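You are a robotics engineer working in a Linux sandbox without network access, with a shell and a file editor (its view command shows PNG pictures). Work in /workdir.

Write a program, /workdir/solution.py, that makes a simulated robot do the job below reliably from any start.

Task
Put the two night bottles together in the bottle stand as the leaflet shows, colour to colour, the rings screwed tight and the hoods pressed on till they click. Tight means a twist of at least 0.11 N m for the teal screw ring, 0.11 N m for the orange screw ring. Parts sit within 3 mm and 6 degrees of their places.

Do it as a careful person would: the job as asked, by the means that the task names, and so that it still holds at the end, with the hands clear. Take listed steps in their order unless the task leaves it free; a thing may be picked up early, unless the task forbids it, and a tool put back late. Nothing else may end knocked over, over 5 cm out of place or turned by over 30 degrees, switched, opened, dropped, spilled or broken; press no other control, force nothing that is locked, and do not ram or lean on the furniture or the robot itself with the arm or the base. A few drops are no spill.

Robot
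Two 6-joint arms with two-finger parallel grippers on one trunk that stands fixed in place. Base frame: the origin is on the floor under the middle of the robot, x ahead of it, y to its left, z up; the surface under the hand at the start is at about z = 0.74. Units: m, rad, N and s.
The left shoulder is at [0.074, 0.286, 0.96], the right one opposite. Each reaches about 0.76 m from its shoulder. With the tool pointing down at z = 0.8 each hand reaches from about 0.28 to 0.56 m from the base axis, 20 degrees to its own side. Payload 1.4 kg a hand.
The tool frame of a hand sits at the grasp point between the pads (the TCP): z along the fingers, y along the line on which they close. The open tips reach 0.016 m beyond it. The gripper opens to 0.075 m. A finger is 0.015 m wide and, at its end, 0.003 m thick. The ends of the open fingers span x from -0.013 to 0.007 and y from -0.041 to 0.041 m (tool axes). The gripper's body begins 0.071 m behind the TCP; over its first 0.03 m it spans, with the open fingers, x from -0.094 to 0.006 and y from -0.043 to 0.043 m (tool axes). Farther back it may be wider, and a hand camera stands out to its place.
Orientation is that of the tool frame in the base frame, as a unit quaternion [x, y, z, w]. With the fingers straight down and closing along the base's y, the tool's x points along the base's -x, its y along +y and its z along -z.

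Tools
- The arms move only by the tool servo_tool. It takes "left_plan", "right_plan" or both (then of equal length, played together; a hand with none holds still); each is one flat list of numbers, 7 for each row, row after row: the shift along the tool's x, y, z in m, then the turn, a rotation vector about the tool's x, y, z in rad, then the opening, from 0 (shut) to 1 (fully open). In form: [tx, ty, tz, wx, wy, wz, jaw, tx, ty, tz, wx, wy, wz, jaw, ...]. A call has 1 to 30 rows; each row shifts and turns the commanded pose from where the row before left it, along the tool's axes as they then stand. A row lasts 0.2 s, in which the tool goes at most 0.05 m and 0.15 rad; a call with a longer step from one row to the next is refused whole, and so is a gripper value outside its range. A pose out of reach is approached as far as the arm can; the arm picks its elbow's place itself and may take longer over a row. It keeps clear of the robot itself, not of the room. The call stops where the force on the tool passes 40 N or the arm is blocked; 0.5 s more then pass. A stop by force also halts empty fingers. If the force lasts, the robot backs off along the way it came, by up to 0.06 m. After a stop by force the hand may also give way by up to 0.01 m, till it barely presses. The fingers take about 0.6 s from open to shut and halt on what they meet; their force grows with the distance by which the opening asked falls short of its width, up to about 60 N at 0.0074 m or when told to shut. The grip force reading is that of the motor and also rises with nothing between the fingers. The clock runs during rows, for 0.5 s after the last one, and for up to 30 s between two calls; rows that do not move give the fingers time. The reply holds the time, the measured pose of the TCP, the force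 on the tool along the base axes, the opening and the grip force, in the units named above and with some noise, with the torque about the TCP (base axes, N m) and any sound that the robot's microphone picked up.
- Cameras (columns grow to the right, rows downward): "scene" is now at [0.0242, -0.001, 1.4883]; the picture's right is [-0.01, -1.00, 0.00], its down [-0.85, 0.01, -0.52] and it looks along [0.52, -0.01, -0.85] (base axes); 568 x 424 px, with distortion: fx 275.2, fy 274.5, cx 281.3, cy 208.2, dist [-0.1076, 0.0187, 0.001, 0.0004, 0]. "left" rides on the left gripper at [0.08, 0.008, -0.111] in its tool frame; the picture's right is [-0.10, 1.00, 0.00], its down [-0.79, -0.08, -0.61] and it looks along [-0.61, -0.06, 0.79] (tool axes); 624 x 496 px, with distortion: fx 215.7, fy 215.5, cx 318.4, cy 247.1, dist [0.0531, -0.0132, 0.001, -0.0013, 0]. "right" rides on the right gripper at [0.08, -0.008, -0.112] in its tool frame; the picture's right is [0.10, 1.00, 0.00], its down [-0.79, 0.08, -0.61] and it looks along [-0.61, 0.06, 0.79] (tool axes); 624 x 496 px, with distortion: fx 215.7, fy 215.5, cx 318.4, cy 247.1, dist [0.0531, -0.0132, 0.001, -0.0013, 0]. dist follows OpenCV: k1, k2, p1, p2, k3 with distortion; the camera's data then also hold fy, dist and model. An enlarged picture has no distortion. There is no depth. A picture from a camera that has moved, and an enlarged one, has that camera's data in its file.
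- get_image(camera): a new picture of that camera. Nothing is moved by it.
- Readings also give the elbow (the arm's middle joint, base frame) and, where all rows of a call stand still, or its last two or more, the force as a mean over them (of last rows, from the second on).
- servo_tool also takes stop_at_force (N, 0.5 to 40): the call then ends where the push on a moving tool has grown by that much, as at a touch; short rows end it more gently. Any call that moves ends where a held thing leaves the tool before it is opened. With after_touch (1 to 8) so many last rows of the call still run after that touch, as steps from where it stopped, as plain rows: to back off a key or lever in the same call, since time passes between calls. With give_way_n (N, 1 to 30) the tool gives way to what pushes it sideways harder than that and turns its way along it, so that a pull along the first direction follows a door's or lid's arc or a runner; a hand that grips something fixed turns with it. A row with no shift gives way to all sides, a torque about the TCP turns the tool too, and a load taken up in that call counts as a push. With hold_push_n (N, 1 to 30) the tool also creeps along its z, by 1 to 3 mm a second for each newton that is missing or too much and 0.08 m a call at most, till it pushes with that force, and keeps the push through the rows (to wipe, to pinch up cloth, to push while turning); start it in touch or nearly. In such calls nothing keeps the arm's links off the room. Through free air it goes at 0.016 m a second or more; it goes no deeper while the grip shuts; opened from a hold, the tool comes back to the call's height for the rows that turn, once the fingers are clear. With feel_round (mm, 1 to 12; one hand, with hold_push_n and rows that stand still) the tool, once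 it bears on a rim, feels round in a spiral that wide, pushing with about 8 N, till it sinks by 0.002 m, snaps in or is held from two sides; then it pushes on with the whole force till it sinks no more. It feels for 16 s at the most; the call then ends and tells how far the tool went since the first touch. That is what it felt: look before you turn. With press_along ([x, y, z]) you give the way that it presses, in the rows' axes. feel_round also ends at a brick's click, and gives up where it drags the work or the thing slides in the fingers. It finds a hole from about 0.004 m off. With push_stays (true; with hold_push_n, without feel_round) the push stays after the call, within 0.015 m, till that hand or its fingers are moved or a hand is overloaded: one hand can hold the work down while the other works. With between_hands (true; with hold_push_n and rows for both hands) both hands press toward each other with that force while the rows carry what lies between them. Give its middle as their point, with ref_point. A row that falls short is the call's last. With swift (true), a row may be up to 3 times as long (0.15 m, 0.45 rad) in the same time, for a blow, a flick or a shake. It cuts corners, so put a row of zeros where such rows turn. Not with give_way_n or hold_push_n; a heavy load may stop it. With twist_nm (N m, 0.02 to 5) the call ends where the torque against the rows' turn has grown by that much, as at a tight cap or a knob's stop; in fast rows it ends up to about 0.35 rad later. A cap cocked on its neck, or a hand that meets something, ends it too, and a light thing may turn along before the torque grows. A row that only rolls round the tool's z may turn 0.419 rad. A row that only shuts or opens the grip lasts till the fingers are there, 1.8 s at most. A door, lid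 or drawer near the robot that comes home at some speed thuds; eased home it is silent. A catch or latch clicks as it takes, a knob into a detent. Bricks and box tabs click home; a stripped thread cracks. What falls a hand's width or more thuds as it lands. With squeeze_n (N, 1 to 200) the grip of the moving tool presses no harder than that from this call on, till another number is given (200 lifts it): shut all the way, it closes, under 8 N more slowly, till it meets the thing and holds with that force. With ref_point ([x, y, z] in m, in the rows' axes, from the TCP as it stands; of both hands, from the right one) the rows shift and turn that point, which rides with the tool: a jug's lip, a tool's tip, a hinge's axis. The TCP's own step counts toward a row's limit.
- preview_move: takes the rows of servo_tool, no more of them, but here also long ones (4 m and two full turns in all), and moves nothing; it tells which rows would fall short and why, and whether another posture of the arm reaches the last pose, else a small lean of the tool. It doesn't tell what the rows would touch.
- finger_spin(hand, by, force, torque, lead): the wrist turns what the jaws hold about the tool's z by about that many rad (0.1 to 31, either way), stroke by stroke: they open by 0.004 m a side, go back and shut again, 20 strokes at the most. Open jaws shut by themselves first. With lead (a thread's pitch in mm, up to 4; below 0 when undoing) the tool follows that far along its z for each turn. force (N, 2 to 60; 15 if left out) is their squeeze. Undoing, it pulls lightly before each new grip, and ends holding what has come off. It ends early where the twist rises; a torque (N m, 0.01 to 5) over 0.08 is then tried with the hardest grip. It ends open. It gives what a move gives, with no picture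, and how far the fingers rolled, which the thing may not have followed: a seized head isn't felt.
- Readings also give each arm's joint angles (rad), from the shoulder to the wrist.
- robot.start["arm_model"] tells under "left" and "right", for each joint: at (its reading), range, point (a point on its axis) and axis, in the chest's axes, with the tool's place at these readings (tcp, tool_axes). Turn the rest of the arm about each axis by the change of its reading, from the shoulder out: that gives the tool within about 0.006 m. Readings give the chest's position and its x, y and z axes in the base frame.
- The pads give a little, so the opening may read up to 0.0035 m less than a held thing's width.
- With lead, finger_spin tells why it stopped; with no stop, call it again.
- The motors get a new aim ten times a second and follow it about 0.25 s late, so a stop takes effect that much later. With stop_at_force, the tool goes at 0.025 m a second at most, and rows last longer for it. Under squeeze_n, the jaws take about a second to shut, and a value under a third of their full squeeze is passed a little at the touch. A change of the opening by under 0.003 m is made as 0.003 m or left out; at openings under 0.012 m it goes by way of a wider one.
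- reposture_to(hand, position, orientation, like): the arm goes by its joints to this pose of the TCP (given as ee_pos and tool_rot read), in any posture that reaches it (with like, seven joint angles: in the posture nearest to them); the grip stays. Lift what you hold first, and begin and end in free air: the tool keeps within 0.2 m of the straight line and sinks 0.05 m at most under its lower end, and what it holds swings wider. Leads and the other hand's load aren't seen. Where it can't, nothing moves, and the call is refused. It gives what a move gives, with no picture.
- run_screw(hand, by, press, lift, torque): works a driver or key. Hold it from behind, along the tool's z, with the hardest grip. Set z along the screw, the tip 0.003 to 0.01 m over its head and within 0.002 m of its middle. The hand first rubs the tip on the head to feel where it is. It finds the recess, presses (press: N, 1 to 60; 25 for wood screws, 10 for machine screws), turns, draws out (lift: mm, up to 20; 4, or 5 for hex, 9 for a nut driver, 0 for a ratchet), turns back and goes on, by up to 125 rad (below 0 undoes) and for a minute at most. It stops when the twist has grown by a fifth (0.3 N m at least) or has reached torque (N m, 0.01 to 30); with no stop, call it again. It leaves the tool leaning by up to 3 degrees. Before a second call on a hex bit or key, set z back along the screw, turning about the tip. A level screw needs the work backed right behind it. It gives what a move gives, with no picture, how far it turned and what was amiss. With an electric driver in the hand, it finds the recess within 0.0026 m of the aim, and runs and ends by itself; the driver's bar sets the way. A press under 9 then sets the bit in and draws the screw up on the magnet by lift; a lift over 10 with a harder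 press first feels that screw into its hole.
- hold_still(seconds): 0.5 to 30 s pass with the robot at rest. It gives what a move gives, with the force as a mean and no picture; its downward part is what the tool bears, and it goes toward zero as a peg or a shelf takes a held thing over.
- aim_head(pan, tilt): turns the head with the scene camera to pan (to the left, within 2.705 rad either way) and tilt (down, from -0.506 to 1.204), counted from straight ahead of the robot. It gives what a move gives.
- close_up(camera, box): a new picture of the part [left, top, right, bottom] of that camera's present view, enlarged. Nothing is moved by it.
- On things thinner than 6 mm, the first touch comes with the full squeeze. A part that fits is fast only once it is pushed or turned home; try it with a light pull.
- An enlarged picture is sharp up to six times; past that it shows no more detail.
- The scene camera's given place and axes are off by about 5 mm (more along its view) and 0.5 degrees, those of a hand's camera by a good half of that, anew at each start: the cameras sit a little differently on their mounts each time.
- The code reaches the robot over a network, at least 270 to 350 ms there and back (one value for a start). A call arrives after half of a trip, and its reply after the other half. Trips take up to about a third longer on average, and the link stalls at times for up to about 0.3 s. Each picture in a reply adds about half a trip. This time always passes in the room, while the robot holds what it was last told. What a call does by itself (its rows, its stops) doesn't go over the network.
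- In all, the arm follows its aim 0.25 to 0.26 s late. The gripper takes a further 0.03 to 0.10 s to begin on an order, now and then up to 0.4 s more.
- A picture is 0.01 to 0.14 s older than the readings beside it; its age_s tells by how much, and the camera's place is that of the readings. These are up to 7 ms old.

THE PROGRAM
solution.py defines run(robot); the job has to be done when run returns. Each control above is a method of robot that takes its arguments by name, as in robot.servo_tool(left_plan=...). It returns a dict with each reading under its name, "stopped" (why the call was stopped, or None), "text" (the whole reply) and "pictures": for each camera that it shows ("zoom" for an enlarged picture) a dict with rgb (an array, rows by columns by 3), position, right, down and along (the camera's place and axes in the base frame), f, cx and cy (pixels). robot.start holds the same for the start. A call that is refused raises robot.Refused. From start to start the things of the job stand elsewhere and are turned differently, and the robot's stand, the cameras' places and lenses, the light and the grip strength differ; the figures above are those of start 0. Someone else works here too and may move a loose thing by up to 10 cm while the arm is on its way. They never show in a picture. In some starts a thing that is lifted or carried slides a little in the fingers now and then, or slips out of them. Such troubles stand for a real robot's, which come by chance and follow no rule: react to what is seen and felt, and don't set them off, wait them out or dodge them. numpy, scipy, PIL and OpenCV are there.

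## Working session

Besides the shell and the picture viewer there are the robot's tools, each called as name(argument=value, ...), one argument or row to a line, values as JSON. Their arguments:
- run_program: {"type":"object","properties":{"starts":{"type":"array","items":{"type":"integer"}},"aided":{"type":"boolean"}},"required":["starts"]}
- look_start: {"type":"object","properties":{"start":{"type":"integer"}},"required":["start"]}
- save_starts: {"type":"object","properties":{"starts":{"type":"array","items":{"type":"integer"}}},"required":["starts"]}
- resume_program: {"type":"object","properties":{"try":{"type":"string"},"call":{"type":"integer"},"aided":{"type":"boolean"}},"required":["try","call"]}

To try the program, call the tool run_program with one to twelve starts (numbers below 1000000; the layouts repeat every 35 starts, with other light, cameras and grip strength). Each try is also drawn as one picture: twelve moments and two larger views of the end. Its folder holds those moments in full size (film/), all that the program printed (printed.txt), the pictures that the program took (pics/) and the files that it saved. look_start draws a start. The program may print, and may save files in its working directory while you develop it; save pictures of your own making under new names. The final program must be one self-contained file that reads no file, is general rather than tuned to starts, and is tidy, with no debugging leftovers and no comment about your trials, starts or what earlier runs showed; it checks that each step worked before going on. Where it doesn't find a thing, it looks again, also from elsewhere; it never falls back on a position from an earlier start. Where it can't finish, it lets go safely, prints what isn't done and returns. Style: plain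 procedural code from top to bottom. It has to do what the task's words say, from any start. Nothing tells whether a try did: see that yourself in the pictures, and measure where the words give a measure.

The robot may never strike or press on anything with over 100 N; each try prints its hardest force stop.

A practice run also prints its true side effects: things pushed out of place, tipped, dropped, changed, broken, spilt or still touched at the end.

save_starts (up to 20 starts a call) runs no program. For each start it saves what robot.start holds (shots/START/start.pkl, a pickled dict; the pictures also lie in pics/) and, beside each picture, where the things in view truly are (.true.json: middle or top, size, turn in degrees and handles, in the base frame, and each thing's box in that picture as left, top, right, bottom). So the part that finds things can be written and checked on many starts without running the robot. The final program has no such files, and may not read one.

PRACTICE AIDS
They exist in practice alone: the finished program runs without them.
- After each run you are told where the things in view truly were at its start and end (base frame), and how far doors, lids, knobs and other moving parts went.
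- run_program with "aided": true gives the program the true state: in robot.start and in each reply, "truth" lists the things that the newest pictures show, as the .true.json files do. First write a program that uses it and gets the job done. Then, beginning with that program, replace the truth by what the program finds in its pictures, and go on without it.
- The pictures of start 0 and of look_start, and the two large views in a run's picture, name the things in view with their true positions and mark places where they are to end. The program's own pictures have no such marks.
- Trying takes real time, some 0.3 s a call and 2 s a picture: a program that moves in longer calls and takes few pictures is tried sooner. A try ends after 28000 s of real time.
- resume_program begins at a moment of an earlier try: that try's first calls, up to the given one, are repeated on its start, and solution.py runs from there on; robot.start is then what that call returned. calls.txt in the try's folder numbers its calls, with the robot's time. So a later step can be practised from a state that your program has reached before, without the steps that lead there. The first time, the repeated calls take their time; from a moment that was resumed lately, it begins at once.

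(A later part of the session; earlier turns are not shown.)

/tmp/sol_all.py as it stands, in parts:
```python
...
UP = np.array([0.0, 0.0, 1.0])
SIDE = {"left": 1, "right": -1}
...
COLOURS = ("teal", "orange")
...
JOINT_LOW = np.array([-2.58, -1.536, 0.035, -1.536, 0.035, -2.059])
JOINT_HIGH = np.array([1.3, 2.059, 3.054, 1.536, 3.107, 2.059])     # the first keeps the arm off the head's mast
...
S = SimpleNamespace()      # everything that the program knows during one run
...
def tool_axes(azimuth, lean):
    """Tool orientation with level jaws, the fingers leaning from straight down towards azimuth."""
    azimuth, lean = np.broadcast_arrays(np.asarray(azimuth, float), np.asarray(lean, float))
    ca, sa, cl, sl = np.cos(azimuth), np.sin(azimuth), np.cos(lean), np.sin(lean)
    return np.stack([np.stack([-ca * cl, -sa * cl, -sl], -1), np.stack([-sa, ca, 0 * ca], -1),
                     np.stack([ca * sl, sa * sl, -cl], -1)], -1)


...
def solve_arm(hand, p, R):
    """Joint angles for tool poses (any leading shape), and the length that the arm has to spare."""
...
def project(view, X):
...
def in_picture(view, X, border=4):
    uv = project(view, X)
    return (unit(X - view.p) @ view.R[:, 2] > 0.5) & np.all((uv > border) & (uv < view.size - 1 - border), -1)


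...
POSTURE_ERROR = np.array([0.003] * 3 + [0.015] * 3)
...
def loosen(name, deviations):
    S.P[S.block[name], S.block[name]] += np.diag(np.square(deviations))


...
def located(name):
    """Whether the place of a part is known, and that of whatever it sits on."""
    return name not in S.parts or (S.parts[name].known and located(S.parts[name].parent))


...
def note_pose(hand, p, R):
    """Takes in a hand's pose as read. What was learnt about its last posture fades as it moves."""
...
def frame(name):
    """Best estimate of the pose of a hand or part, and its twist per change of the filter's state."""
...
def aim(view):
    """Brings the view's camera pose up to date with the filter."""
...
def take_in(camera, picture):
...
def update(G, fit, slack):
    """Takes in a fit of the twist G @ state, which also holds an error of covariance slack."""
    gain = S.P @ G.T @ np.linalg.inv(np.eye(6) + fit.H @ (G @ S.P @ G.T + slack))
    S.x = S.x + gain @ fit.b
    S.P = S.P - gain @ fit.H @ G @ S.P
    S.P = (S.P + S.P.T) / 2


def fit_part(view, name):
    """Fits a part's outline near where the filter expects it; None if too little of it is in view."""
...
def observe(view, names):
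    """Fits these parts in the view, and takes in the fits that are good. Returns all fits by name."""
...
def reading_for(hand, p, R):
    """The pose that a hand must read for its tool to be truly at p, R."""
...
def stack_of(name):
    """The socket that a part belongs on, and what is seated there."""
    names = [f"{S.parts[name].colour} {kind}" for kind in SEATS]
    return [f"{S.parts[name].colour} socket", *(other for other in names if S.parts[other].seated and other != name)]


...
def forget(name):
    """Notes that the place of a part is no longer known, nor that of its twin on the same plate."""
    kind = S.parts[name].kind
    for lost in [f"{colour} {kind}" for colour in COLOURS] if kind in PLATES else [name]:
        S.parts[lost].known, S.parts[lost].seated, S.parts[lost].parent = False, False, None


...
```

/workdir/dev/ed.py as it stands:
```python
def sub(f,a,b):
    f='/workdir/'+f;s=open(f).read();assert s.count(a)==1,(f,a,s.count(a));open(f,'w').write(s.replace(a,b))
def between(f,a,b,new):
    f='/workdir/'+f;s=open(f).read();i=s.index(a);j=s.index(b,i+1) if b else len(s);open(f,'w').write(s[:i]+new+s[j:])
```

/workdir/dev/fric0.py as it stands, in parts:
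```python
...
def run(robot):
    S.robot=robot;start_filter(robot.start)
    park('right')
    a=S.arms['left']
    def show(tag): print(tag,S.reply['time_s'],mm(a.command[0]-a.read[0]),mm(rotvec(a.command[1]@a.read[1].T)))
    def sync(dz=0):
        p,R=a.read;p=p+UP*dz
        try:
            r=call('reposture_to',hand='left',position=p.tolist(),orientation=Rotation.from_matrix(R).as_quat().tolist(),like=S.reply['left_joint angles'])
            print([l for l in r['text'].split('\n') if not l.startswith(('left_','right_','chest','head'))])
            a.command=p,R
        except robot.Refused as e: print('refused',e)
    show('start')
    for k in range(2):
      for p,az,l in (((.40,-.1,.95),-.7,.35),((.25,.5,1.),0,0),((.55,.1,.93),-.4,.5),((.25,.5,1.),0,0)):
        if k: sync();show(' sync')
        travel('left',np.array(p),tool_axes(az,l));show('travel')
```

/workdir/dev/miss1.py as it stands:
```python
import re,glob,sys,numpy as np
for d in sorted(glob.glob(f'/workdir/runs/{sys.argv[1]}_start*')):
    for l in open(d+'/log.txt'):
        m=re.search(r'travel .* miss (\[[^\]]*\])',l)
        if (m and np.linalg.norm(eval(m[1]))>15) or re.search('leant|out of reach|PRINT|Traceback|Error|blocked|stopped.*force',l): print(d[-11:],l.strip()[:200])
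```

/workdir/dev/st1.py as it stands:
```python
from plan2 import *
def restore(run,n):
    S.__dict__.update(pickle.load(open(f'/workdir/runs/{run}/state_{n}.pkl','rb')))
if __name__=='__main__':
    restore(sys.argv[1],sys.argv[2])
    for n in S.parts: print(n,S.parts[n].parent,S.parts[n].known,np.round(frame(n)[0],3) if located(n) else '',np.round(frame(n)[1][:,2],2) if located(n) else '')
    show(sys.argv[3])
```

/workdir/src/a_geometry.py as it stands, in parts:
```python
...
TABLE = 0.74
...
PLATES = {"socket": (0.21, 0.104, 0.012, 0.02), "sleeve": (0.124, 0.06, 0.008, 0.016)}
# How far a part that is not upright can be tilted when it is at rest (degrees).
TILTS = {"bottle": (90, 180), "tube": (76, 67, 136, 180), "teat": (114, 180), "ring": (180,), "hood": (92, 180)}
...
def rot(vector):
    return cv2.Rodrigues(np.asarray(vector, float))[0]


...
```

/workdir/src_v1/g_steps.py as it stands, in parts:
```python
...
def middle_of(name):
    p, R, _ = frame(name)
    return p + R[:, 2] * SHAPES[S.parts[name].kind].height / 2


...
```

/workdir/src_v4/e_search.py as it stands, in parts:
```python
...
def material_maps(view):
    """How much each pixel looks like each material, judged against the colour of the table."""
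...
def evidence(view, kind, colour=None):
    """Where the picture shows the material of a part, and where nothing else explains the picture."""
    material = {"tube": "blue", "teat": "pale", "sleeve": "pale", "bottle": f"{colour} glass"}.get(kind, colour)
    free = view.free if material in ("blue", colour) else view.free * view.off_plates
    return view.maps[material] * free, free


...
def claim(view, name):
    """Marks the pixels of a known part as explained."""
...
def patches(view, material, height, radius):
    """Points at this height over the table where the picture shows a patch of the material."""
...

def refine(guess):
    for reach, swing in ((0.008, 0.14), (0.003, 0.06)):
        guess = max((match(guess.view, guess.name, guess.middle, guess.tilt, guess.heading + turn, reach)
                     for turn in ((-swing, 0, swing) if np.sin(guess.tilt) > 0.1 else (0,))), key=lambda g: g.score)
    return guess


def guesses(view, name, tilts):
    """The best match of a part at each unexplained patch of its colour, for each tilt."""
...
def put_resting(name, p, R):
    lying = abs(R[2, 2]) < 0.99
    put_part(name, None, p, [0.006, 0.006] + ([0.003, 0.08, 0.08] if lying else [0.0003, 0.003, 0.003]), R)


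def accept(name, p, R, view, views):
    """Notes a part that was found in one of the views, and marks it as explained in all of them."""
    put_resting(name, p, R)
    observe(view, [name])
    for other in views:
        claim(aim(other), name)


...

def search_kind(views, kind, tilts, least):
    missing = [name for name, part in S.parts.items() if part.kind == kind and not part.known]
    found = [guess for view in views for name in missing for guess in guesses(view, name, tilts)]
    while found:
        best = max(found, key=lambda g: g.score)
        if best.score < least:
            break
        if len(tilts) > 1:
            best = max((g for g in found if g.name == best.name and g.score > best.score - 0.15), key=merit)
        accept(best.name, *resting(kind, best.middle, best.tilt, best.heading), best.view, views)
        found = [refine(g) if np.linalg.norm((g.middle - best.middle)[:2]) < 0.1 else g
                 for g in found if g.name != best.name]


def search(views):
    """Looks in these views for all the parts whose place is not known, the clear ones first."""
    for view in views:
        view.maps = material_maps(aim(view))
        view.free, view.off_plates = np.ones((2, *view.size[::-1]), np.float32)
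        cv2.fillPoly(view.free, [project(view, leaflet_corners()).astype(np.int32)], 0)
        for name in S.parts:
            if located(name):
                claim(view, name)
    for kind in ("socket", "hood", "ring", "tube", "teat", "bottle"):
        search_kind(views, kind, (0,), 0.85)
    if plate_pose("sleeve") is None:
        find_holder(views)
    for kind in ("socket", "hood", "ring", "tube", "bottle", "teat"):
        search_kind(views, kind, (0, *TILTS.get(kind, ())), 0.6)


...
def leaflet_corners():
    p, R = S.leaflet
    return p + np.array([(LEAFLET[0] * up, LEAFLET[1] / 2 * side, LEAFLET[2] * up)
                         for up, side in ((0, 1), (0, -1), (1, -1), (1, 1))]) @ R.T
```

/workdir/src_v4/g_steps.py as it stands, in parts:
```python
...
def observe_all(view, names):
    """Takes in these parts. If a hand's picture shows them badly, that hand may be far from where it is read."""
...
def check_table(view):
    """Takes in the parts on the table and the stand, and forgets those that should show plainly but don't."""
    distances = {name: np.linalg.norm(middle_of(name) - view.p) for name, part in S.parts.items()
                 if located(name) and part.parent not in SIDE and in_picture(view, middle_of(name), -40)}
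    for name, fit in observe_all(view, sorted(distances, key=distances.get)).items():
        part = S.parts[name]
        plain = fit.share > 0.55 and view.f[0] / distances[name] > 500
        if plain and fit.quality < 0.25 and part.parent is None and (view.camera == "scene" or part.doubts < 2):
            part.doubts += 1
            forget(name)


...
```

View /workdir/v/s125.png

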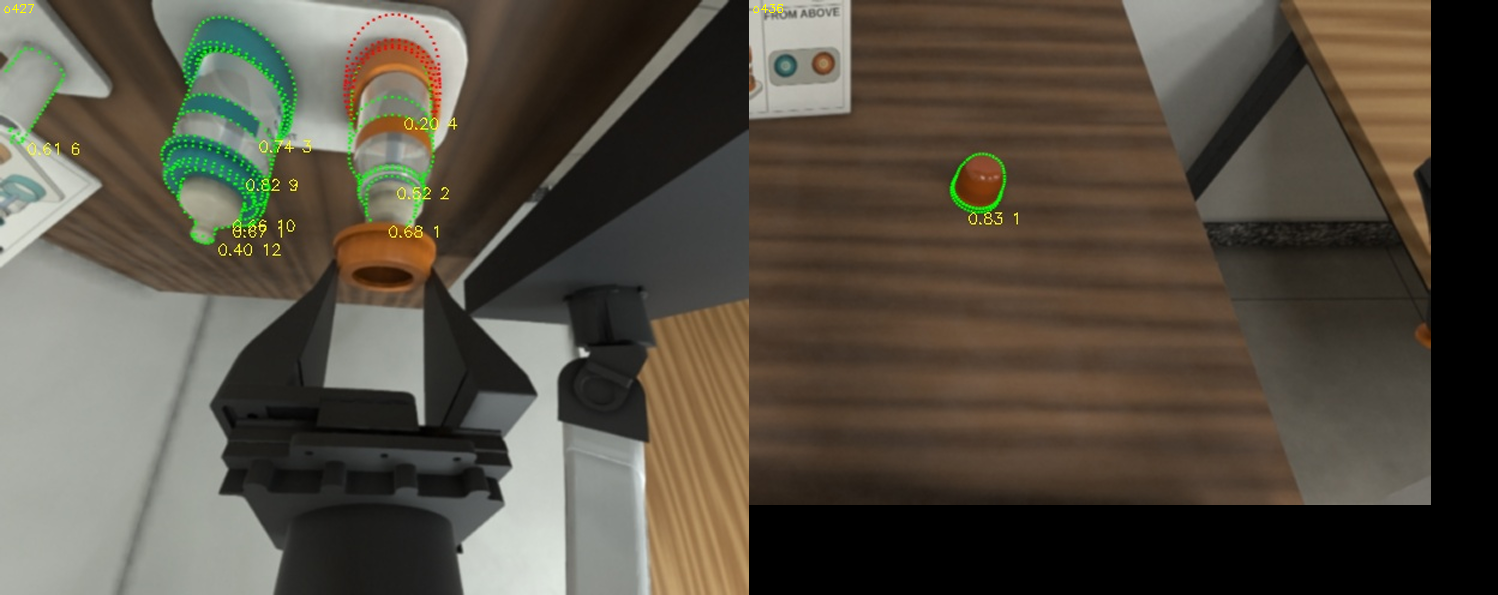

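```bash
cd /workdir; cat dev/load.py; cat dev/st2.py; cat dev/ed.py; ls runs/034_start125/pics/*.png | xargs -n1 basename | tail -100 | tr '\n' ' '; ls runs/034_start125/*.pkl; cat runs/034_start125/pics/$(ls runs/034_start125/pics | grep zoom.json | tail -1)
```

```text
import glob,pickle,json,sys,time,os
exec(compile(''.join(open(f).read() for f in sorted(glob.glob('/workdir/src/*.py'))),'/tmp/sol_all.py','exec'))
open('/tmp/sol_all.py','w').write(''.join(open(f).read() for f in sorted(glob.glob('/workdir/src/*.py'))))
np.set_printoptions(precision=4,suppress=True,linewidth=170)
cv2.setNumThreads(1)
def truth_parts(T,sx=.056,sy=.006):
    out={};cnt={}
    for t in T:
        k=t['name'].split()[-1];c=np.array([*t['centre'][:2],.74])
        if k=='stand':
            a=np.radians(t['yaw']);u=np.array([np.cos(a),np.sin(a),0]);w=np.array([-u[1],u[0],0])
            out['orange socket']=c+u*sx+w*sy;out['teal socket']=c-u*sx+w*sy
        elif k in PROFILES and not t['tilt']:
            col=t['name'].split()[0]
            if col not in COLOURS: col=COLOURS[cnt.get(k,0)];cnt[k]=cnt.get(k,0)+1
            out[f'{col} {k}']=c
    return out
def draw(view,fits,sc=1,gam=1):
    im=cv2.resize((255*(view.rgb[...,::-1]/255)**gam).astype(np.uint8),None,fx=sc,fy=sc,interpolation=cv2.INTER_CUBIC)
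    for n,f in fits.items():
        col=(0,255,0) if getattr(f,'good',True) else (0,0,255)
        for u in (f.uv+.5)*sc-.5:
            if np.all(abs(u)<5000): cv2.circle(im,(int(u[0]*16),int(u[1]*16)),9,col,-1,cv2.LINE_AA,4)
        u=f.uv.max(0)*sc;cv2.putText(im,'%.2f %d'%(f.quality,getattr(f,'surprise',0)),(int(np.clip(u[0]-30,0,im.shape[1]-70)),int(np.clip(u[1]+10,12,im.shape[0]-3))),0,.42,(0,255,255),1)
    return im
from st1 import *
restore(sys.argv[1],sys.argv[2]);n=sys.argv[3]
t=time.process_time()
try:
    p,stops=plan_pick(n)
    print(p.hand,p.grip,'lean',round(np.degrees(GRIPS[p.grip][3][p.index[0]])),'az',p.index[1]*10,'cost %.1f'%p.cost,'open',p.opening,'stops',stops and len(stops))
    if stops:
        pose=frame(n)[:2];picks=rate_picks(n,pose,[p.grip])
        r=[(q.cost,np.round(s.pose()[0],3),round(np.degrees(np.arccos(s.pose()[1][2,2]))),s.cost) for s in stops for q in [plan_move(n,picks,s)] if q]
        for x in sorted(r,key=lambda x:x[0])[:5]: print(x)
except Setback as e: print(e)
print('cpu',time.process_time()-t)
def sub(f,a,b):
    f='/workdir/'+f;s=open(f).read();assert s.count(a)==1,(f,a,s.count(a));open(f,'w').write(s.replace(a,b))
def between(f,a,b,new):
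    f='/workdir/'+f;s=open(f).read();i=s.index(a);j=s.index(b,i+1) if b else len(s);open(f,'w').write(s[:i]+new+s[j:])
314_right.png 315_zoom.png 316_zoom.png 319_zoom.png 320_zoom.png 328_zoom.png 329_zoom.png 332_zoom.png 333_zoom.png 337_left.png 343_zoom.png 346_zoom.png 350_zoom.png 363_left.png 365_right.png 366_zoom.png 367_zoom.png 376_zoom.png 377_zoom.png 385_zoom.png 386_zoom.png 389_zoom.png 390_zoom.png 394_left.png 396_right.png 400_zoom.png 401_zoom.png 417_zoom.png 418_zoom.png 432_zoom.png 433_zoom.png 450_zoom.png 451_zoom.png 457_right.png 463_zoom.png 467_zoom.png 471_zoom.png 478_right.png 484_scene.png 485_zoom.png 486_zoom.png 487_zoom.png 489_left.png 491_left.png 500_scene.png 501_zoom.png 502_zoom.png 503_zoom.png 505_left.png 507_left.png 516_scene.png 517_zoom.png 518_zoom.png 519_zoom.png 521_left.png 523_left.png 532_scene.png 533_zoom.png 534_zoom.png 535_zoom.png 537_left.png 539_left.png 543_left.png 545_left.png 550_scene.png 551_zoom.png 552_zoom.png 553_zoom.png 555_left.png 557_left.png 566_scene.png 567_zoom.png 568_zoom.png 569_zoom.png 571_left.png 573_left.png 582_scene.png 583_zoom.png 584_zoom.png 585_zoom.png 587_left.png 589_left.png 598_scene.png 599_zoom.png 600_zoom.png 601_zoom.png 603_left.png 605_left.png 607_left.png 609_left.png 614_scene.png 615_zoom.png 616_zoom.png 617_zoom.png 619_left.png 621_left.png 623_left.png 625_left.png 631_right.png 632_zoom.png runs/034_start125/state_116.pkl
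runs/034_start125/state_163.pkl
runs/034_start125/state_207.pkl
runs/034_start125/state_248.pkl
runs/034_start125/state_290.pkl
runs/034_start125/state_344.pkl
runs/034_start125/state_402.pkl
runs/034_start125/state_430.pkl
runs/034_start125/state_446.pkl
runs/034_start125/state_462.pkl
runs/034_start125/state_478.pkl
runs/034_start125/state_498.pkl
runs/034_start125/state_5.pkl
runs/034_start125/state_512.pkl
runs/034_start125/state_528.pkl
runs/034_start125/state_544.pkl
runs/034_start125/state_562.pkl
runs/034_start125/state_57.pkl
runs/034_start125/state_62.pkl
{"position": [0.2685, -0.1268, 0.9295], "right": [-0.9644, 0.2176, -0.1501], "down": [-0.0866, 0.2763, 0.9572], "along": [0.2497, 0.9361, -0.2475], "f": 676.1, "cx": 304.8, "cy": 374.9, "age_s": 0.017}
```

```bash
cd /workdir; python dev/miss1.py 034 | cut -c1-200 | grep -v "^034_start125" | head -60; grep -h "check \(left\|right\)" runs/03[024]_*/log.txt | grep -E "soc:0\.[0-2]" | cut -c1-220 | head -30
```

```text
34_start113 #696 PRINT Both bottles are put together.
34_start114 #703 PRINT Both bottles are put together.
34_start115 #605 PRINT the teal hood is not where it should be
34_start115 #738 PRINT Both bottles are put together.
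34_start118 #683 PRINT Both bottles are put together.
34_start120 #240 PRINT the teal teat is not where it should be
34_start120 #763 PRINT Both bottles are put together.
34_start121 #755 PRINT Both bottles are put together.
34_start122 #738 PRINT Both bottles are put together.
34_start123 #654 PRINT Both bottles are put together.
34_start124 #665 PRINT Both bottles are put together.
34_start125 #60 PRINT no longer in the same place: orange bottle
34_start125 #427 PRINT no longer in the same place: teal socket, orange socket
34_start125 #443 PRINT the left hand does not get through
34_start125 #459 PRINT the left hand does not get through
34_start125 #475 PRINT the left hand does not get through
34_start125 #491  travel left [400.0, 0.0, 970.0] miss [-20.5, 19.6, 2.9] F [4.2, -3.6, 0.6] T [-0.18, -0.14, -0.03] o 0.075/0.1
34_start125 #495 PRINT the stand is not to be seen
34_start125 #509 PRINT the left hand does not get through
34_start125 #525 PRINT the left hand does not get through
34_start125 #541 PRINT the left hand does not get through
34_start125 #555  travel left [400.0, 0.0, 970.0] miss [-20.5, 20.3, 0.6] F [-3.9, 3.4, -2.4] T [-0.18, -0.13, -0.02] o 0.075/0.1
34_start125 #559 PRINT the stand is not to be seen
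34_start125 #571  travel left [400.0, 0.0, 970.0] miss [-21.4, 19.8, -0.7] F [-3.9, 3.0, -1.8] T [-0.19, -0.2, -0.02] o 0.075/0.0
34_start125 #575 PRINT the stand is not to be seen
34_start125 #599 PRINT Not done: orange ring, teal hood, orange hood
34_start126 #71 PRINT no longer in the same place: orange bottle
34_start126 #150 PRINT the teal tube slipped out of the left hand
34_start126 #692 PRINT Both bottles are put together.
34_start127 #678 PRINT Both bottles are put together.
#137  check right obot:0.49/4 orin:0.07/3! osoc:0.09/0! tbot:0.58/2 tsoc:0.11/0! tsle:0.88/2 osle:0.66/0 ohoo:0.50/8 otub:0.60/2 otea:0.80/1 thoo:0.74/4 missing []
#800  check left thoo:0.63/0 tbot:0.88/1 tsoc:0.21/0! otea:0.82/0 orin:0.58/0 obot:0.69/0 osoc:0.34/1! osle:0.78/1 tsle:0.75/0 missing []
#471  check left otea:0.56/6 ttea:0.07/0! otub:0.55/0 trin:0.35/0! obot:0.25/2! tbot:0.22/0! osoc:0.34/6! tsoc:0.22/0! thoo:0.43/5 osle:0.30/2! tsle:0.46/1 missing []
#136  check left tbot:0.52/2 tsoc:0.32/0! obot:0.43/8 osoc:0.25/2! osle:0.71/9 tsle:0.60/4 otea:0.80/2 otub:0.68/0 ttea:0.92/6 thoo:0.53/4 orin:0.63/7 ohoo:0.53/2 missing []
#34  check left osoc:0.23/0! tsoc:0.30/8! otub:0.75/6 osle:0.74/4 obot:0.53/2 tsle:0.70/1 ttea:0.78/0 ohoo:0.78/0 missing []
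#140  check right tbot:0.60/3 tsoc:0.37/12! obot:0.70/2 osoc:0.28/1! thoo:0.65/2 orin:0.34/8! otub:0.70/5 tsle:0.42/12! osle:0.55/16 trin:0.78/2 otea:0.89/2 missing []
#427  check right otea:0.68/1 ttea:0.40/12 trin:0.66/10 obot:0.52/2 tbot:0.82/9 osoc:0.20/4! tsoc:0.74/3 osle:0.61/6 thoo:0.67/1 missing ['teal socket', 'orange socket']
```

```bash
cd /workdir; cat dev/st1.py | head -30; cat > dev/loaded0.py <<'EOF'
"""collect scene zooms that show a loaded stand, with the state that precedes them"""
from load import *
import re
def pic(f):
    d=json.load(open(f[:-4]+'.json'));d['rgb']=cv2.imread(f)[...,::-1].copy();return d
def cases(prefixes):
    out=[]
    for pre in prefixes:
        for d in sorted(glob.glob(f'/workdir/runs/{pre}_*')):
            if not os.path.exists(d+'/log.txt'): continue
            calls=re.findall(r'^#(\d+) (get_image|close_up) (.*)$',open(d+'/texts.txt').read(),re.M)
            pics=[f for f in sorted(glob.glob(d+'/pics/*.png'),key=lambda f:int(f.split('/')[-1].split('_')[0])) if '/000_' not in f]
            if len(calls)!=len(pics): print('mismatch',d,len(calls),len(pics));continue
            P={int(c[0]):(c[1],c[2],f) for c,f in zip(calls,pics)}
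            states=sorted(int(f.split('_')[-1][:-4]) for f in glob.glob(d+'/state_*.pkl'))
            for a,b in zip(states,states[1:]+[9999]):
                z=[n for n in P if a<n<=min(b,a+9) and P[n][0]=='close_up' and "'scene'" in P[n][1]][:3]
                if z and a>20: out.append((d,a,[P[n][2] for n in z]))
    return out
if __name__=='__main__':
    C=cases(['032','034']);pickle.dump(C,open('/workdir/dev/loaded_cases.pkl','wb'));print(len(C))
    for d,a,f in C: print(d.split('/')[-1],a,len(f),end='; ')
EOF
cd dev; python loaded0.py
```

```text
from plan2 import *
def restore(run,n):
    S.__dict__.update(pickle.load(open(f'/workdir/runs/{run}/state_{n}.pkl','rb')))
if __name__=='__main__':
    restore(sys.argv[1],sys.argv[2])
    for n in S.parts: print(n,S.parts[n].parent,S.parts[n].known,np.round(frame(n)[0],3) if located(n) else '',np.round(frame(n)[1][:,2],2) if located(n) else '')
    show(sys.argv[3])
68
032_start10 682 1; 032_start10 685 1; 032_start14 434 3; 032_start14 668 1; 032_start14 671 1; 032_start21 662 1; 032_start21 665 1; 032_start31 651 1; 032_start31 656 1; 032_start32 652 1; 032_start32 655 1; 032_start73 639 1; 032_start73 642 1; 032_start77 73 3; 032_start77 202 3; 032_start77 217 3; 032_start77 233 3; 032_start77 248 3; 032_start77 284 3; 032_start77 819 1; 032_start77 822 1; 032_start8 646 1; 032_start8 649 1; 032_start81 697 1; 032_start81 701 1; 032_start86 764 1; 032_start86 767 1; 032_start88 656 1; 032_start88 659 1; 032_start97 659 1; 032_start97 662 1; 034_start113 692 1; 034_start113 695 1; 034_start114 208 3; 034_start114 698 1; 034_start114 702 1; 034_start115 607 3; 034_start115 734 1; 034_start115 737 1; 034_start118 679 1; 034_start118 682 1; 034_start120 242 3; 034_start120 758 1; 034_start120 762 1; 034_start121 751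 1; 034_start121 754 1; 034_start122 734 1; 034_start122 737 1; 034_start123 650 1; 034_start123 653 1; 034_start124 661 1; 034_start124 664 1; 034_start125 62 3; 034_start125 430 3; 034_start125 446 3; 034_start125 462 3; 034_start125 478 3; 034_start125 498 3; 034_start125 512 3; 034_start125 528 3; 034_start125 544 3; 034_start125 562 3; 034_start126 73 3; 034_start126 154 3; 034_start126 688 1; 034_start126 691 1; 034_start127 674 1; 034_start127 677 1; 
```

```bash
cd /workdir; python - <<'EOF'
import sys;sys.path.insert(0,'dev')
from ed import *
sub('src/e_search.py','''def refine(guess):''','''def find_stack(views, socket):
    """Finds a socket that is partly hidden by what stands in it, by the outlines of all those parts."""
    before, stack, found = (S.x, S.P), stack_of(socket), [(0.0,)]
    for view, height in product(views, (0.024, 0.07, 0.105, 0.13)):
        for peak in patches(view, evidence(aim(view), "socket", S.parts[socket].colour)[0], height, 0.028):
            put_resting(socket, peak - UP * height, np.eye(3))
            observe(view, stack[::-1])
            fits = [fit for fit in (fit_part(view, name) for name in stack) if fit]
            score = sum(fit.quality * fit.count for fit in fits) / sum([100] + [fit.count for fit in fits])
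            found.append((score, frame(socket)[0], view))
            S.x, S.P, S.parts[socket].known = before[0].copy(), before[1].copy(), False
    score, *where = max(found, key=lambda f: f[0])
    if score > 0.45:
        accept(socket, where[0], np.eye(3), where[1], views)
    return sorted(found, key=lambda f: -f[0])


def refine(guess):''')
EOF
cat > dev/loaded1.py <<'EOF'
from loaded0 import *
from multiprocessing import Pool
def one(c):
    d,a,F=c
    S.__dict__.update(pickle.load(open(f'{d}/state_{a}.pkl','rb')))
    socks=[f'{k} socket' for k in COLOURS]
    for n in socks: S.parts[n].known=True
    true={n:frame(n)[0] for n in socks};load=[len(stack_of(n)) for n in socks]
    for h in SIDE: note_pose(h,*reading_for(h,np.array([.25,.5*SIDE[h],1.]),tool_axes(0,0)))
    forget(socks[0])
    views=[take_in('scene',pic(f)) for f in F]
    t=time.process_time();o=''
    for view in views:
        view.maps = material_maps(aim(view))
        view.free, view.off_plates = np.ones((2, *view.size[::-1]), np.float32)
        cv2.fillPoly(view.free, [project(view, leaflet_corners()).astype(np.int32)], 0)
        for name in S.parts:
            if located(name): claim(view, name)
    for n in socks:
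        if len(stack_of(n))>1:
            S.x,S.P=S.x.copy(),S.P.copy()
            f=find_stack(views,n)
            f=[(x[0],np.linalg.norm(x[1]-true[n])*1000) for x in f if len(x)>1]
            o+=' | %s n%d right %.2f wrong %.2f got %s'%(n[0],len(stack_of(n)),max([s for s,e in f if e<5]+[0]),max([s for s,e in f if e>=5]+[0]),'%.1f'%(1000*np.linalg.norm(frame(n)[0]-true[n])) if S.parts[n].known else 'NONE')
    return '%s %d v%d cpu %.1f %s'%(d.split('/')[-1],a,len(F),time.process_time()-t,o)
if __name__=='__main__':
    C=pickle.load(open('loaded_cases.pkl','rb'));seen=set();D=[]
    for c in C:
        k=(c[0],len(c[2]))
        if k not in seen or (len(c[2])==3 and '125' not in c[0]) or c[1]==430: D.append(c)
        seen.add(k)
    with Pool(os.cpu_count()) as p:
        for r in p.imap(one,D): print(r)
EOF
cd dev; nproc; time python loaded1.py
```

```text
2
032_start10 682 v1 cpu 3.4  | t n6 right 0.62 wrong 0.36 got 0.6 | o n6 right 0.43 wrong 0.28 got NONE
032_start14 434 v3 cpu 6.1  | t n5 right 0.57 wrong 0.34 got 2.0 | o n4 right 0.00 wrong 0.25 got NONE
032_start14 668 v1 cpu 4.3  | t n6 right 0.69 wrong 0.21 got 0.6 | o n6 right 0.63 wrong 0.43 got 3.1
032_start21 662 v1 cpu 3.4  | t n6 right 0.70 wrong 0.38 got 1.2 | o n6 right 0.66 wrong 0.39 got 1.5
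032_start31 651 v1 cpu 5.9  | t n6 right 0.65 wrong 0.28 got 1.5 | o n6 right 0.68 wrong 0.29 got 1.3
032_start32 652 v1 cpu 6.1  | t n6 right 0.66 wrong 0.32 got 0.8 | o n6 right 0.64 wrong 0.39 got 0.5
032_start73 639 v1 cpu 4.5  | t n6 right 0.66 wrong 0.37 got 1.1 | o n6 right 0.63 wrong 0.28 got 3.1
032_start77 73 v3 cpu 1.3  | t n2 right 0.00 wrong 0.29 got NONE
032_start77 202 v3 cpu 2.9  | t n3 right 0.54 wrong 0.29 got 1.3 | o n2 right 0.00 wrong 0.32 got NONE
032_start77 217 v3 cpu 3.1  | t n3 right 0.53 wrong 0.28 got 0.7 | o n2 right 0.00 wrong 0.30 got NONE
032_start77 233 v3 cpu 3.0  | t n3 right 0.00 wrong 0.28 got NONE | o n2 right 0.00 wrong 0.31 got NONE
032_start77 248 v3 cpu 3.2  | t n3 right 0.52 wrong 0.28 got 0.7 | o n2 right 0.00 wrong 0.32 got NONE
032_start77 284 v3 cpu 3.1  | t n3 right 0.53 wrong 0.33 got 0.7 | o n2 right 0.00 wrong 0.33 got NONE
032_start77 819 v1 cpu 5.3  | t n6 right 0.59 wrong 0.24 got 2.1 | o n6 right 0.64 wrong 0.34 got 0.9
032_start8 646 v1 cpu 4.1  | t n6 right 0.72 wrong 0.33 got 1.5 | o n6 right 0.65 wrong 0.41 got 1.9
032_start81 697 v1 cpu 3.2  | t n6 right 0.68 wrong 0.40 got 1.2 | o n6 right 0.54 wrong 0.38 got 1.5
032_start86 764 v1 cpu 4.2  | t n6 right 0.62 wrong 0.22 got 1.1 | o n6 right 0.58 wrong 0.37 got 2.0
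032_start88 656 v1 cpu 4.2  | t n6 right 0.64 wrong 0.38 got 0.6 | o n6 right 0.53 wrong 0.35 got 1.7
032_start97 659 v1 cpu 3.3  | t n6 right 0.62 wrong 0.30 got 0.5 | o n6 right 0.44 wrong 0.28 got NONE
034_start113 692 v1 cpu 3.8  | t n6 right 0.64 wrong 0.38 got 1.9 | o n6 right 0.66 wrong 0.38 got 2.5
034_start114 208 v3 cpu 3.1  | t n3 right 0.53 wrong 0.34 got 0.9 | o n2 right 0.00 wrong 0.31 got NONE
034_start114 698 v1 cpu 3.1  | t n6 right 0.65 wrong 0.38 got 1.0 | o n6 right 0.55 wrong 0.39 got 1.4
034_start115 607 v3 cpu 8.3  | t n5 right 0.55 wrong 0.24 got 0.7 | o n5 right 0.54 wrong 0.32 got 1.2
034_start115 734 v1 cpu 3.2  | t n6 right 0.54 wrong 0.35 got 0.9 | o n6 right 0.68 wrong 0.33 got 2.0
034_start118 679 v1 cpu 3.7  | t n6 right 0.54 wrong 0.24 got 1.4 | o n6 right 0.45 wrong 0.36 got 1.2
034_start120 242 v3 cpu 4.2  | t n3 right 0.56 wrong 0.24 got 1.1 | o n3 right 0.00 wrong 0.37 got NONE
034_start120 758 v1 cpu 6.0  | t n6 right 0.62 wrong 0.33 got 0.6 | o n6 right 0.62 wrong 0.37 got 1.9
034_start121 751 v1 cpu 4.2  | t n6 right 0.61 wrong 0.29 got 1.8 | o n6 right 0.50 wrong 0.37 got 2.2
034_start122 734 v1 cpu 6.3  | t n6 right 0.70 wrong 0.31 got 0.9 | o n6 right 0.65 wrong 0.36 got 0.3
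034_start123 650 v1 cpu 3.9  | t n6 right 0.62 wrong 0.32 got 0.6 | o n6 right 0.53 wrong 0.19 got 1.3
034_start124 661 v1 cpu 5.8  | t n6 right 0.61 wrong 0.35 got 0.8 | o n6 right 0.68 wrong 0.40 got 1.2
034_start125 62 v3 cpu 1.1  | t n2 right 0.00 wrong 0.28 got NONE
034_start125 430 v3 cpu 8.1  | t n5 right 0.53 wrong 0.30 got 2.7 | o n4 right 0.60 wrong 0.23 got 3.1
034_start126 73 v3 cpu 1.8  | t n2 right 0.00 wrong 0.32 got NONE
034_start126 154 v3 cpu 3.2  | t n2 right 0.00 wrong 0.32 got NONE | o n2 right 0.00 wrong 0.33 got NONE
034_start126 688 v1 cpu 3.7  | t n6 right 0.69 wrong 0.37 got 0.7 | o n6 right 0.65 wrong 0.35 got 1.8
034_start127 674 v1 cpu 2.9  | t n6 right 0.56 wrong 0.23 got 1.0 | o n6 right 0.42 wrong 0.26 got NONE
real	1m17.758s
user	2m32.282s
sys	0m0.578s
```

```bash
cd /workdir; python - <<'EOF'
import sys;sys.path.insert(0,'dev')
from ed import *
between('src/e_search.py','def find_stack(','def refine(guess)','')
sub('src/e_search.py','''def search_kind(''','''def socket_spots(view, socket, twin):
    """Where a socket may be: beside its twin if that is known, else under any patch of its colour."""
    if S.parts[twin].known:
        return [frame(twin)[0] + rot(UP * angle)[:, 0] * SOCKETS_APART for angle in np.radians(np.arange(0, 360, 8))]
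    material = evidence(view, "socket", S.parts[socket].colour)[0]
    return [guess.middle for guess in guesses(view, socket, (0,))] + \\
        [peak for height in (0.105, 0.13) for peak in patches(view, material, height, 0.028)]


def find_stack(views):
    """Finds one socket that is partly hidden by what stands in it, by the outlines of all those parts."""
    before, sockets, found = (S.x, S.P), [f"{colour} socket" for colour in COLOURS], [(0.0,)]
    for view, (socket, twin) in product(views, (sockets, sockets[::-1])):
        stack = stack_of(socket)
        for spot in socket_spots(aim(view), socket, twin) if stack[1:] and not S.parts[socket].known else ():
            put_resting(socket, np.r_[spot[:2], TABLE], np.eye(3))
            observe(view, stack)
            fits = [fit for fit in (fit_part(view, name) for name in stack) if fit]
            score = sum(fit.quality * fit.count for fit in fits) / (40 + sum(fit.count for fit in fits))
            found.append((score, socket, frame(socket)[0], view))
            S.x, S.P, S.parts[socket].known = before[0].copy(), before[1].copy(), False
    best = max(found, key=lambda f: f[0])
    if best[0] > 0.47:
        accept(*best[1:3], np.eye(3), best[3], views)
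    return found


def search_kind(''')
sub('src/a_geometry.py','''# How far a part that is not upright''','''SOCKETS_APART = 0.112
# How far a part that is not upright''')
sub('dev/loaded1.py','''    for n in socks:
        if len(stack_of(n))>1:
            S.x,S.P=S.x.copy(),S.P.copy()
            f=find_stack(views,n)
            f=[(x[0],np.linalg.norm(x[1]-true[n])*1000) for x in f if len(x)>1]
            o+=' | %s n%d right %.2f wrong %.2f got %s'%(n[0],len(stack_of(n)),max([s for s,e in f if e<5]+[0]),max([s for s,e in f if e>=5]+[0]),'%.1f'%(1000*np.linalg.norm(frame(n)[0]-true[n])) if S.parts[n].known else 'NONE')
''','''    for k in range(2):
        f=find_stack(views)
        f=[(x[0],np.linalg.norm(x[2]-true[x[1]])*1000) for x in f if len(x)>1]
        o+=' | right %.2f wrong %.2f'%(max([s for s,e in f if e<6]+[0]),max([s for s,e in f if e>=6]+[0]))
    for n in socks: o+=' | %s n%d got %s'%(n[0],len(stack_of(n)),'%.1f'%(1000*np.linalg.norm(frame(n)[0]-true[n])) if S.parts[n].known else 'NONE')
''')
EOF
cd dev; time python loaded1.py
```

```text
032_start10 682 v1 cpu 17.2  | right 0.67 wrong 0.31 | right 0.59 wrong 0.26 | t n6 got 0.6 | o n6 got 1.6
032_start14 434 v3 cpu 30.0  | right 0.66 wrong 0.41 | right 0.66 wrong 0.40 | t n5 got 1.0 | o n4 got 0.3
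032_start14 668 v1 cpu 17.9  | right 0.76 wrong 0.30 | right 0.71 wrong 0.28 | t n6 got 0.6 | o n6 got 3.1
032_start21 662 v1 cpu 17.7  | right 0.76 wrong 0.35 | right 0.71 wrong 0.44 | t n6 got 1.2 | o n6 got 1.5
032_start31 651 v1 cpu 14.1  | right 0.76 wrong 0.27 | right 0.71 wrong 0.33 | t n6 got 1.6 | o n6 got 1.2
032_start32 652 v1 cpu 20.0  | right 0.73 wrong 0.28 | right 0.72 wrong 0.35 | t n6 got 0.8 | o n6 got 0.5
032_start73 639 v1 cpu 18.1  | right 0.75 wrong 0.33 | right 0.66 wrong 0.28 | t n6 got 1.1 | o n6 got 3.1
032_start77 73 v3 cpu 1.2  | right 0.61 wrong 0.26 | right 0.00 wrong 0.00 | t n2 got 1.0 | o n1 got NONE
032_start77 202 v3 cpu 19.6  | right 0.63 wrong 0.39 | right 0.62 wrong 0.34 | t n3 got 1.3 | o n2 got 0.6
032_start77 217 v3 cpu 19.8  | right 0.64 wrong 0.38 | right 0.63 wrong 0.33 | t n3 got 0.8 | o n2 got 0.2
032_start77 233 v3 cpu 20.7  | right 0.65 wrong 0.42 | right 0.63 wrong 0.33 | t n3 got 0.9 | o n2 got 0.3
032_start77 248 v3 cpu 20.5  | right 0.65 wrong 0.39 | right 0.63 wrong 0.36 | t n3 got 0.8 | o n2 got 0.3
032_start77 284 v3 cpu 19.4  | right 0.66 wrong 0.38 | right 0.62 wrong 0.35 | t n3 got 0.8 | o n2 got 0.4
032_start77 819 v1 cpu 11.8  | right 0.68 wrong 0.24 | right 0.65 wrong 0.33 | t n6 got 2.0 | o n6 got 0.9
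032_start8 646 v1 cpu 17.4  | right 0.78 wrong 0.27 | right 0.76 wrong 0.40 | t n6 got 1.5 | o n6 got 1.9
032_start81 697 v1 cpu 15.6  | right 0.74 wrong 0.31 | right 0.61 wrong 0.35 | t n6 got 1.2 | o n6 got 1.4
032_start86 764 v1 cpu 15.9  | right 0.68 wrong 0.35 | right 0.65 wrong 0.23 | t n6 got 1.1 | o n6 got 2.0
032_start88 656 v1 cpu 15.8  | right 0.69 wrong 0.31 | right 0.65 wrong 0.49 | t n6 got 0.5 | o n6 got 0.8
032_start97 659 v1 cpu 15.5  | right 0.68 wrong 0.34 | right 0.61 wrong 0.33 | t n6 got 0.5 | o n6 got 2.5
034_start113 692 v1 cpu 15.8  | right 0.73 wrong 0.31 | right 0.73 wrong 0.43 | t n6 got 1.9 | o n6 got 2.5
034_start114 208 v3 cpu 12.6  | right 0.64 wrong 0.41 | right 0.60 wrong 0.38 | t n3 got 1.0 | o n2 got 0.3
034_start114 698 v1 cpu 15.0  | right 0.71 wrong 0.32 | right 0.62 wrong 0.33 | t n6 got 1.0 | o n6 got 1.4
034_start115 607 v3 cpu 28.8  | right 0.62 wrong 0.34 | right 0.61 wrong 0.37 | t n5 got 0.8 | o n5 got 1.0
034_start115 734 v1 cpu 15.0  | right 0.77 wrong 0.40 | right 0.60 wrong 0.27 | t n6 got 0.9 | o n6 got 2.0
034_start118 679 v1 cpu 16.2  | right 0.61 wrong 0.34 | right 0.59 wrong 0.38 | t n6 got 1.3 | o n6 got 1.5
034_start120 242 v3 cpu 19.3  | right 0.65 wrong 0.37 | right 0.66 wrong 0.38 | t n3 got 1.2 | o n3 got 1.8
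034_start120 758 v1 cpu 18.2  | right 0.70 wrong 0.26 | right 0.69 wrong 0.29 | t n6 got 0.6 | o n6 got 1.9
034_start121 751 v1 cpu 16.0  | right 0.68 wrong 0.33 | right 0.64 wrong 0.22 | t n6 got 1.8 | o n6 got 2.2
034_start122 734 v1 cpu 17.9  | right 0.71 wrong 0.31 | right 0.70 wrong 0.41 | t n6 got 0.9 | o n6 got 0.3
034_start123 650 v1 cpu 15.3  | right 0.69 wrong 0.48 | right 0.65 wrong 0.40 | t n6 got 0.6 | o n6 got 1.4
034_start124 661 v1 cpu 10.8  | right 0.68 wrong 0.27 | right 0.68 wrong 0.39 | t n6 got 0.8 | o n6 got 1.2
034_start125 62 v3 cpu 0.9  | right 0.59 wrong 0.18 | right 0.00 wrong 0.00 | t n2 got 0.5 | o n1 got NONE
034_start125 430 v3 cpu 23.9  | right 0.71 wrong 0.36 | right 0.59 wrong 0.31 | t n5 got 2.8 | o n4 got 3.2
034_start126 73 v3 cpu 1.4  | right 0.66 wrong 0.32 | right 0.00 wrong 0.00 | t n2 got 1.3 | o n1 got NONE
034_start126 154 v3 cpu 12.8  | right 0.67 wrong 0.31 | right 0.64 wrong 0.44 | t n2 got 0.2 | o n2 got 0.9
034_start126 688 v1 cpu 15.5  | right 0.76 wrong 0.41 | right 0.71 wrong 0.39 | t n6 got 0.8 | o n6 got 1.9
034_start127 674 v1 cpu 15.1  | right 0.61 wrong 0.41 | right 0.54 wrong 0.32 | t n6 got 1.2 | o n6 got 1.9
real	5m4.952s
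user	9m56.015s
sys	0m5.404s
```

```bash
cd /workdir; python - <<'EOF'
import sys;sys.path.insert(0,'dev')
from ed import *
sub('src/e_search.py','''    if best[0] > 0.47:
        accept(*best[1:3], np.eye(3), best[3], views)
    return found
''','''    if best[0] > 0.5:
        accept(*best[1:3], np.eye(3), best[3], views)
''')
sub('src/e_search.py','''    for kind in ("socket", "hood", "ring", "tube", "teat", "bottle"):
        search_kind(views, kind, (0,), 0.85)''','''    for _ in COLOURS:
        find_stack(views)
    for kind in ("socket", "hood", "ring", "tube", "teat", "bottle"):
        search_kind(views, kind, (0,), 0.85)''')
sub('src/g_steps.py','''    for name, fit in observe_all(view, sorted(distances, key=distances.get)).items():
        part = S.parts[name]
        plain = fit.share > 0.55 and view.f[0] / distances[name] > 500
''','''    fits = observe_all(view, sorted(distances, key=distances.get))
    stand_shows = any(fit.good for name, fit in fits.items() if S.parts[name].kind == "socket")
    for name, fit in fits.items():
        part = S.parts[name]
        plain = fit.share > 0.55 and view.f[0] / distances[name] > 500 and not (part.kind == "socket" and stand_shows)
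''')
EOF
cat > dev/pose1.py <<'EOF'
from loaded0 import *
S.__dict__.update(pickle.load(open('/workdir/runs/034_start125/state_402.pkl','rb')))
for x,y,az in ((0.33, 0.42, -0.5), (0.4, 0.2, -0.3), (0.4, 0.0, -0.7), (0.3, 0.1, -1.3),(0.35,0.03,-0.7),(0.37,0.03,-0.7)):
    for lean in (0.1,0.2,0.3):
        p,R=np.array([x,y,0.97]),tool_axes(az,lean);q,sp=solve_arm('left',p,R)
        print(x,y,az,lean,q,'%.3f'%sp,'margin %.2f'%np.minimum(q-JOINT_LOW,JOINT_HIGH-q).min())
for x,y in ((.25,.5),(.25,.45),(.25,.35),(.25,.25)):
    q,sp=solve_arm('left',np.array([x,y,1.]),tool_axes(0,0));print(x,y,q,'margin %.2f'%np.minimum(q-JOINT_LOW,JOINT_HIGH-q).min())
v=take_in('right',pic('/workdir/runs/034_start125/pics/478_right.png'))
S.parts['orange ring'].known=False
D={n:np.linalg.norm(middle_of(n)-v.p) for n,pt in S.parts.items() if located(n) and in_picture(v,middle_of(n),-40)}
names=sorted(D,key=D.get);b=S.x,S.P
for number in range(6):
    S.x,S.P=b[0].copy(),b[1].copy()
    if number: loosen('right posture',4*POSTURE_ERROR)
    k=max(number-1,0);f=observe(v,names[k:]+names[:k])
    print(number,'%.2f'%np.mean([x.quality for x in f.values()]),' '.join('%s:%.2f/%d'%(n[0]+n.split()[1][:3],x.quality,x.surprise) for n,x in f.items()),np.round(frame('right')[0]*1000,1))
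EOF
cd dev; python pose1.py
```

```text
0.33 0.42 -0.5 0.1 [-0.3491  0.1357  1.7065  1.2332  1.4958 -0.8466] 0.133 margin 0.30
0.33 0.42 -0.5 0.2 [-0.3917  0.0767  1.7663  1.1719  1.4156 -0.8818] 0.143 margin 0.36
0.33 0.42 -0.5 0.3 [-0.4376  0.022   1.8257  1.1128  1.3302 -0.9157] 0.154 margin 0.42
0.4 0.2 -0.3 0.1 [ 0.287   0.3973  1.3738  1.2705  1.5695 -0.0129] 0.081 margin 0.27
0.4 0.2 -0.3 0.2 [ 0.2864  0.2982  1.5053  1.1382  1.5681 -0.0133] 0.100 margin 0.40
0.4 0.2 -0.3 0.3 [ 0.2858  0.2031  1.6316  1.0069  1.5666 -0.0136] 0.120 margin 0.53
0.4 0.0 -0.7 0.1 [0.7217 1.0608 0.2402 1.7406 1.573  0.0216] -0.003 margin -0.20
0.4 0.0 -0.7 0.2 [0.7225 0.7789 0.7658 1.3969 1.5753 0.022 ] 0.018 margin 0.14
0.4 0.0 -0.7 0.3 [0.7233 0.6287 1.0268 1.1862 1.5777 0.0223] 0.039 margin 0.35
0.3 0.1 -1.3 0.1 [ 0.7409  0.2162  1.6116  1.2289  1.5178 -0.5569] 0.117 margin 0.31
0.3 0.1 -1.3 0.2 [ 0.7126  0.1379  1.7     1.1365  1.4605 -0.5781] 0.131 margin 0.40
0.3 0.1 -1.3 0.3 [ 0.6815  0.0624  1.7877  1.0446  1.3986 -0.597 ] 0.147 margin 0.49
0.35 0.03 -0.7 0.1 [0.7465 0.586  1.0916 1.3641 1.5754 0.0463] 0.046 margin 0.17
0.35 0.03 -0.7 0.2 [0.7485 0.4723 1.2626 1.2069 1.5804 0.0475] 0.066 margin 0.33
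0.35 0.03 -0.7 0.3 [0.7506 0.3686 1.4173 1.056  1.5857 0.0484] 0.087 margin 0.48
0.37 0.03 -0.7 0.1 [0.7155 0.6646 0.9643 1.4127 1.5723 0.0154] 0.033 margin 0.12
0.37 0.03 -0.7 0.2 [0.7161 0.5402 1.1601 1.2413 1.574  0.0158] 0.054 margin 0.29
0.37 0.03 -0.7 0.3 [0.7168 0.4306 1.3301 1.0809 1.5758 0.0161] 0.075 margin 0.46
0.25 0.5 [-0.7072  0.1379  1.5985  1.4052  1.5708 -0.7072] margin 0.13
0.25 0.45 [-0.57    0.0236  1.7224  1.3956  1.5708 -0.57  ] margin 0.14
0.25 0.35 [-0.2105 -0.1226  1.8611  1.4032  1.5708 -0.2105] margin 0.13
0.25 0.25 [ 0.2105 -0.1226  1.8611  1.4032  1.5708  0.2105] margin 0.13
0 0.51 otea:0.56/1 ttea:0.47/6 trin:0.33/2 obot:0.45/1 tbot:0.69/23 osoc:0.22/0 tsoc:0.72/2 osle:0.61/5 [306.6 170.  923.2]
1 0.62 otea:0.57/0 ttea:0.76/0 otub:0.82/1 trin:0.71/8 obot:0.47/9 tbot:0.81/5 osoc:0.14/0 tsoc:0.75/4 osle:0.58/17 [305.5 168.8 919.9]
2 0.41 ttea:0.33/1 otub:0.37/1 trin:0.27/1 obot:0.52/3 tbot:0.35/2 osoc:0.29/1 tsoc:0.75/14 osle:0.53/7 otea:0.32/1 [312.7 181.2 921. ]
3 0.36 otub:0.54/1 trin:0.26/10 obot:0.50/7 tbot:0.33/9 osoc:0.10/0 tsoc:0.23/8 thoo:0.51/5 otea:0.47/5 ttea:0.26/0 [304.4 178.4 931.5]
4 0.72 trin:0.68/0 obot:0.83/2 tbot:0.81/2 osoc:0.70/2 tsoc:0.76/2 osle:0.69/0 otea:0.48/1 ttea:0.79/0 [305.1 162.8 919.4]
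5 0.68 obot:0.75/1 tbot:0.78/3 osoc:0.70/3 tsoc:0.75/1 osle:0.66/1 otea:0.53/1 ttea:0.74/0 otub:0.52/4 trin:0.71/3 [305.2 163.4 919.7]
```

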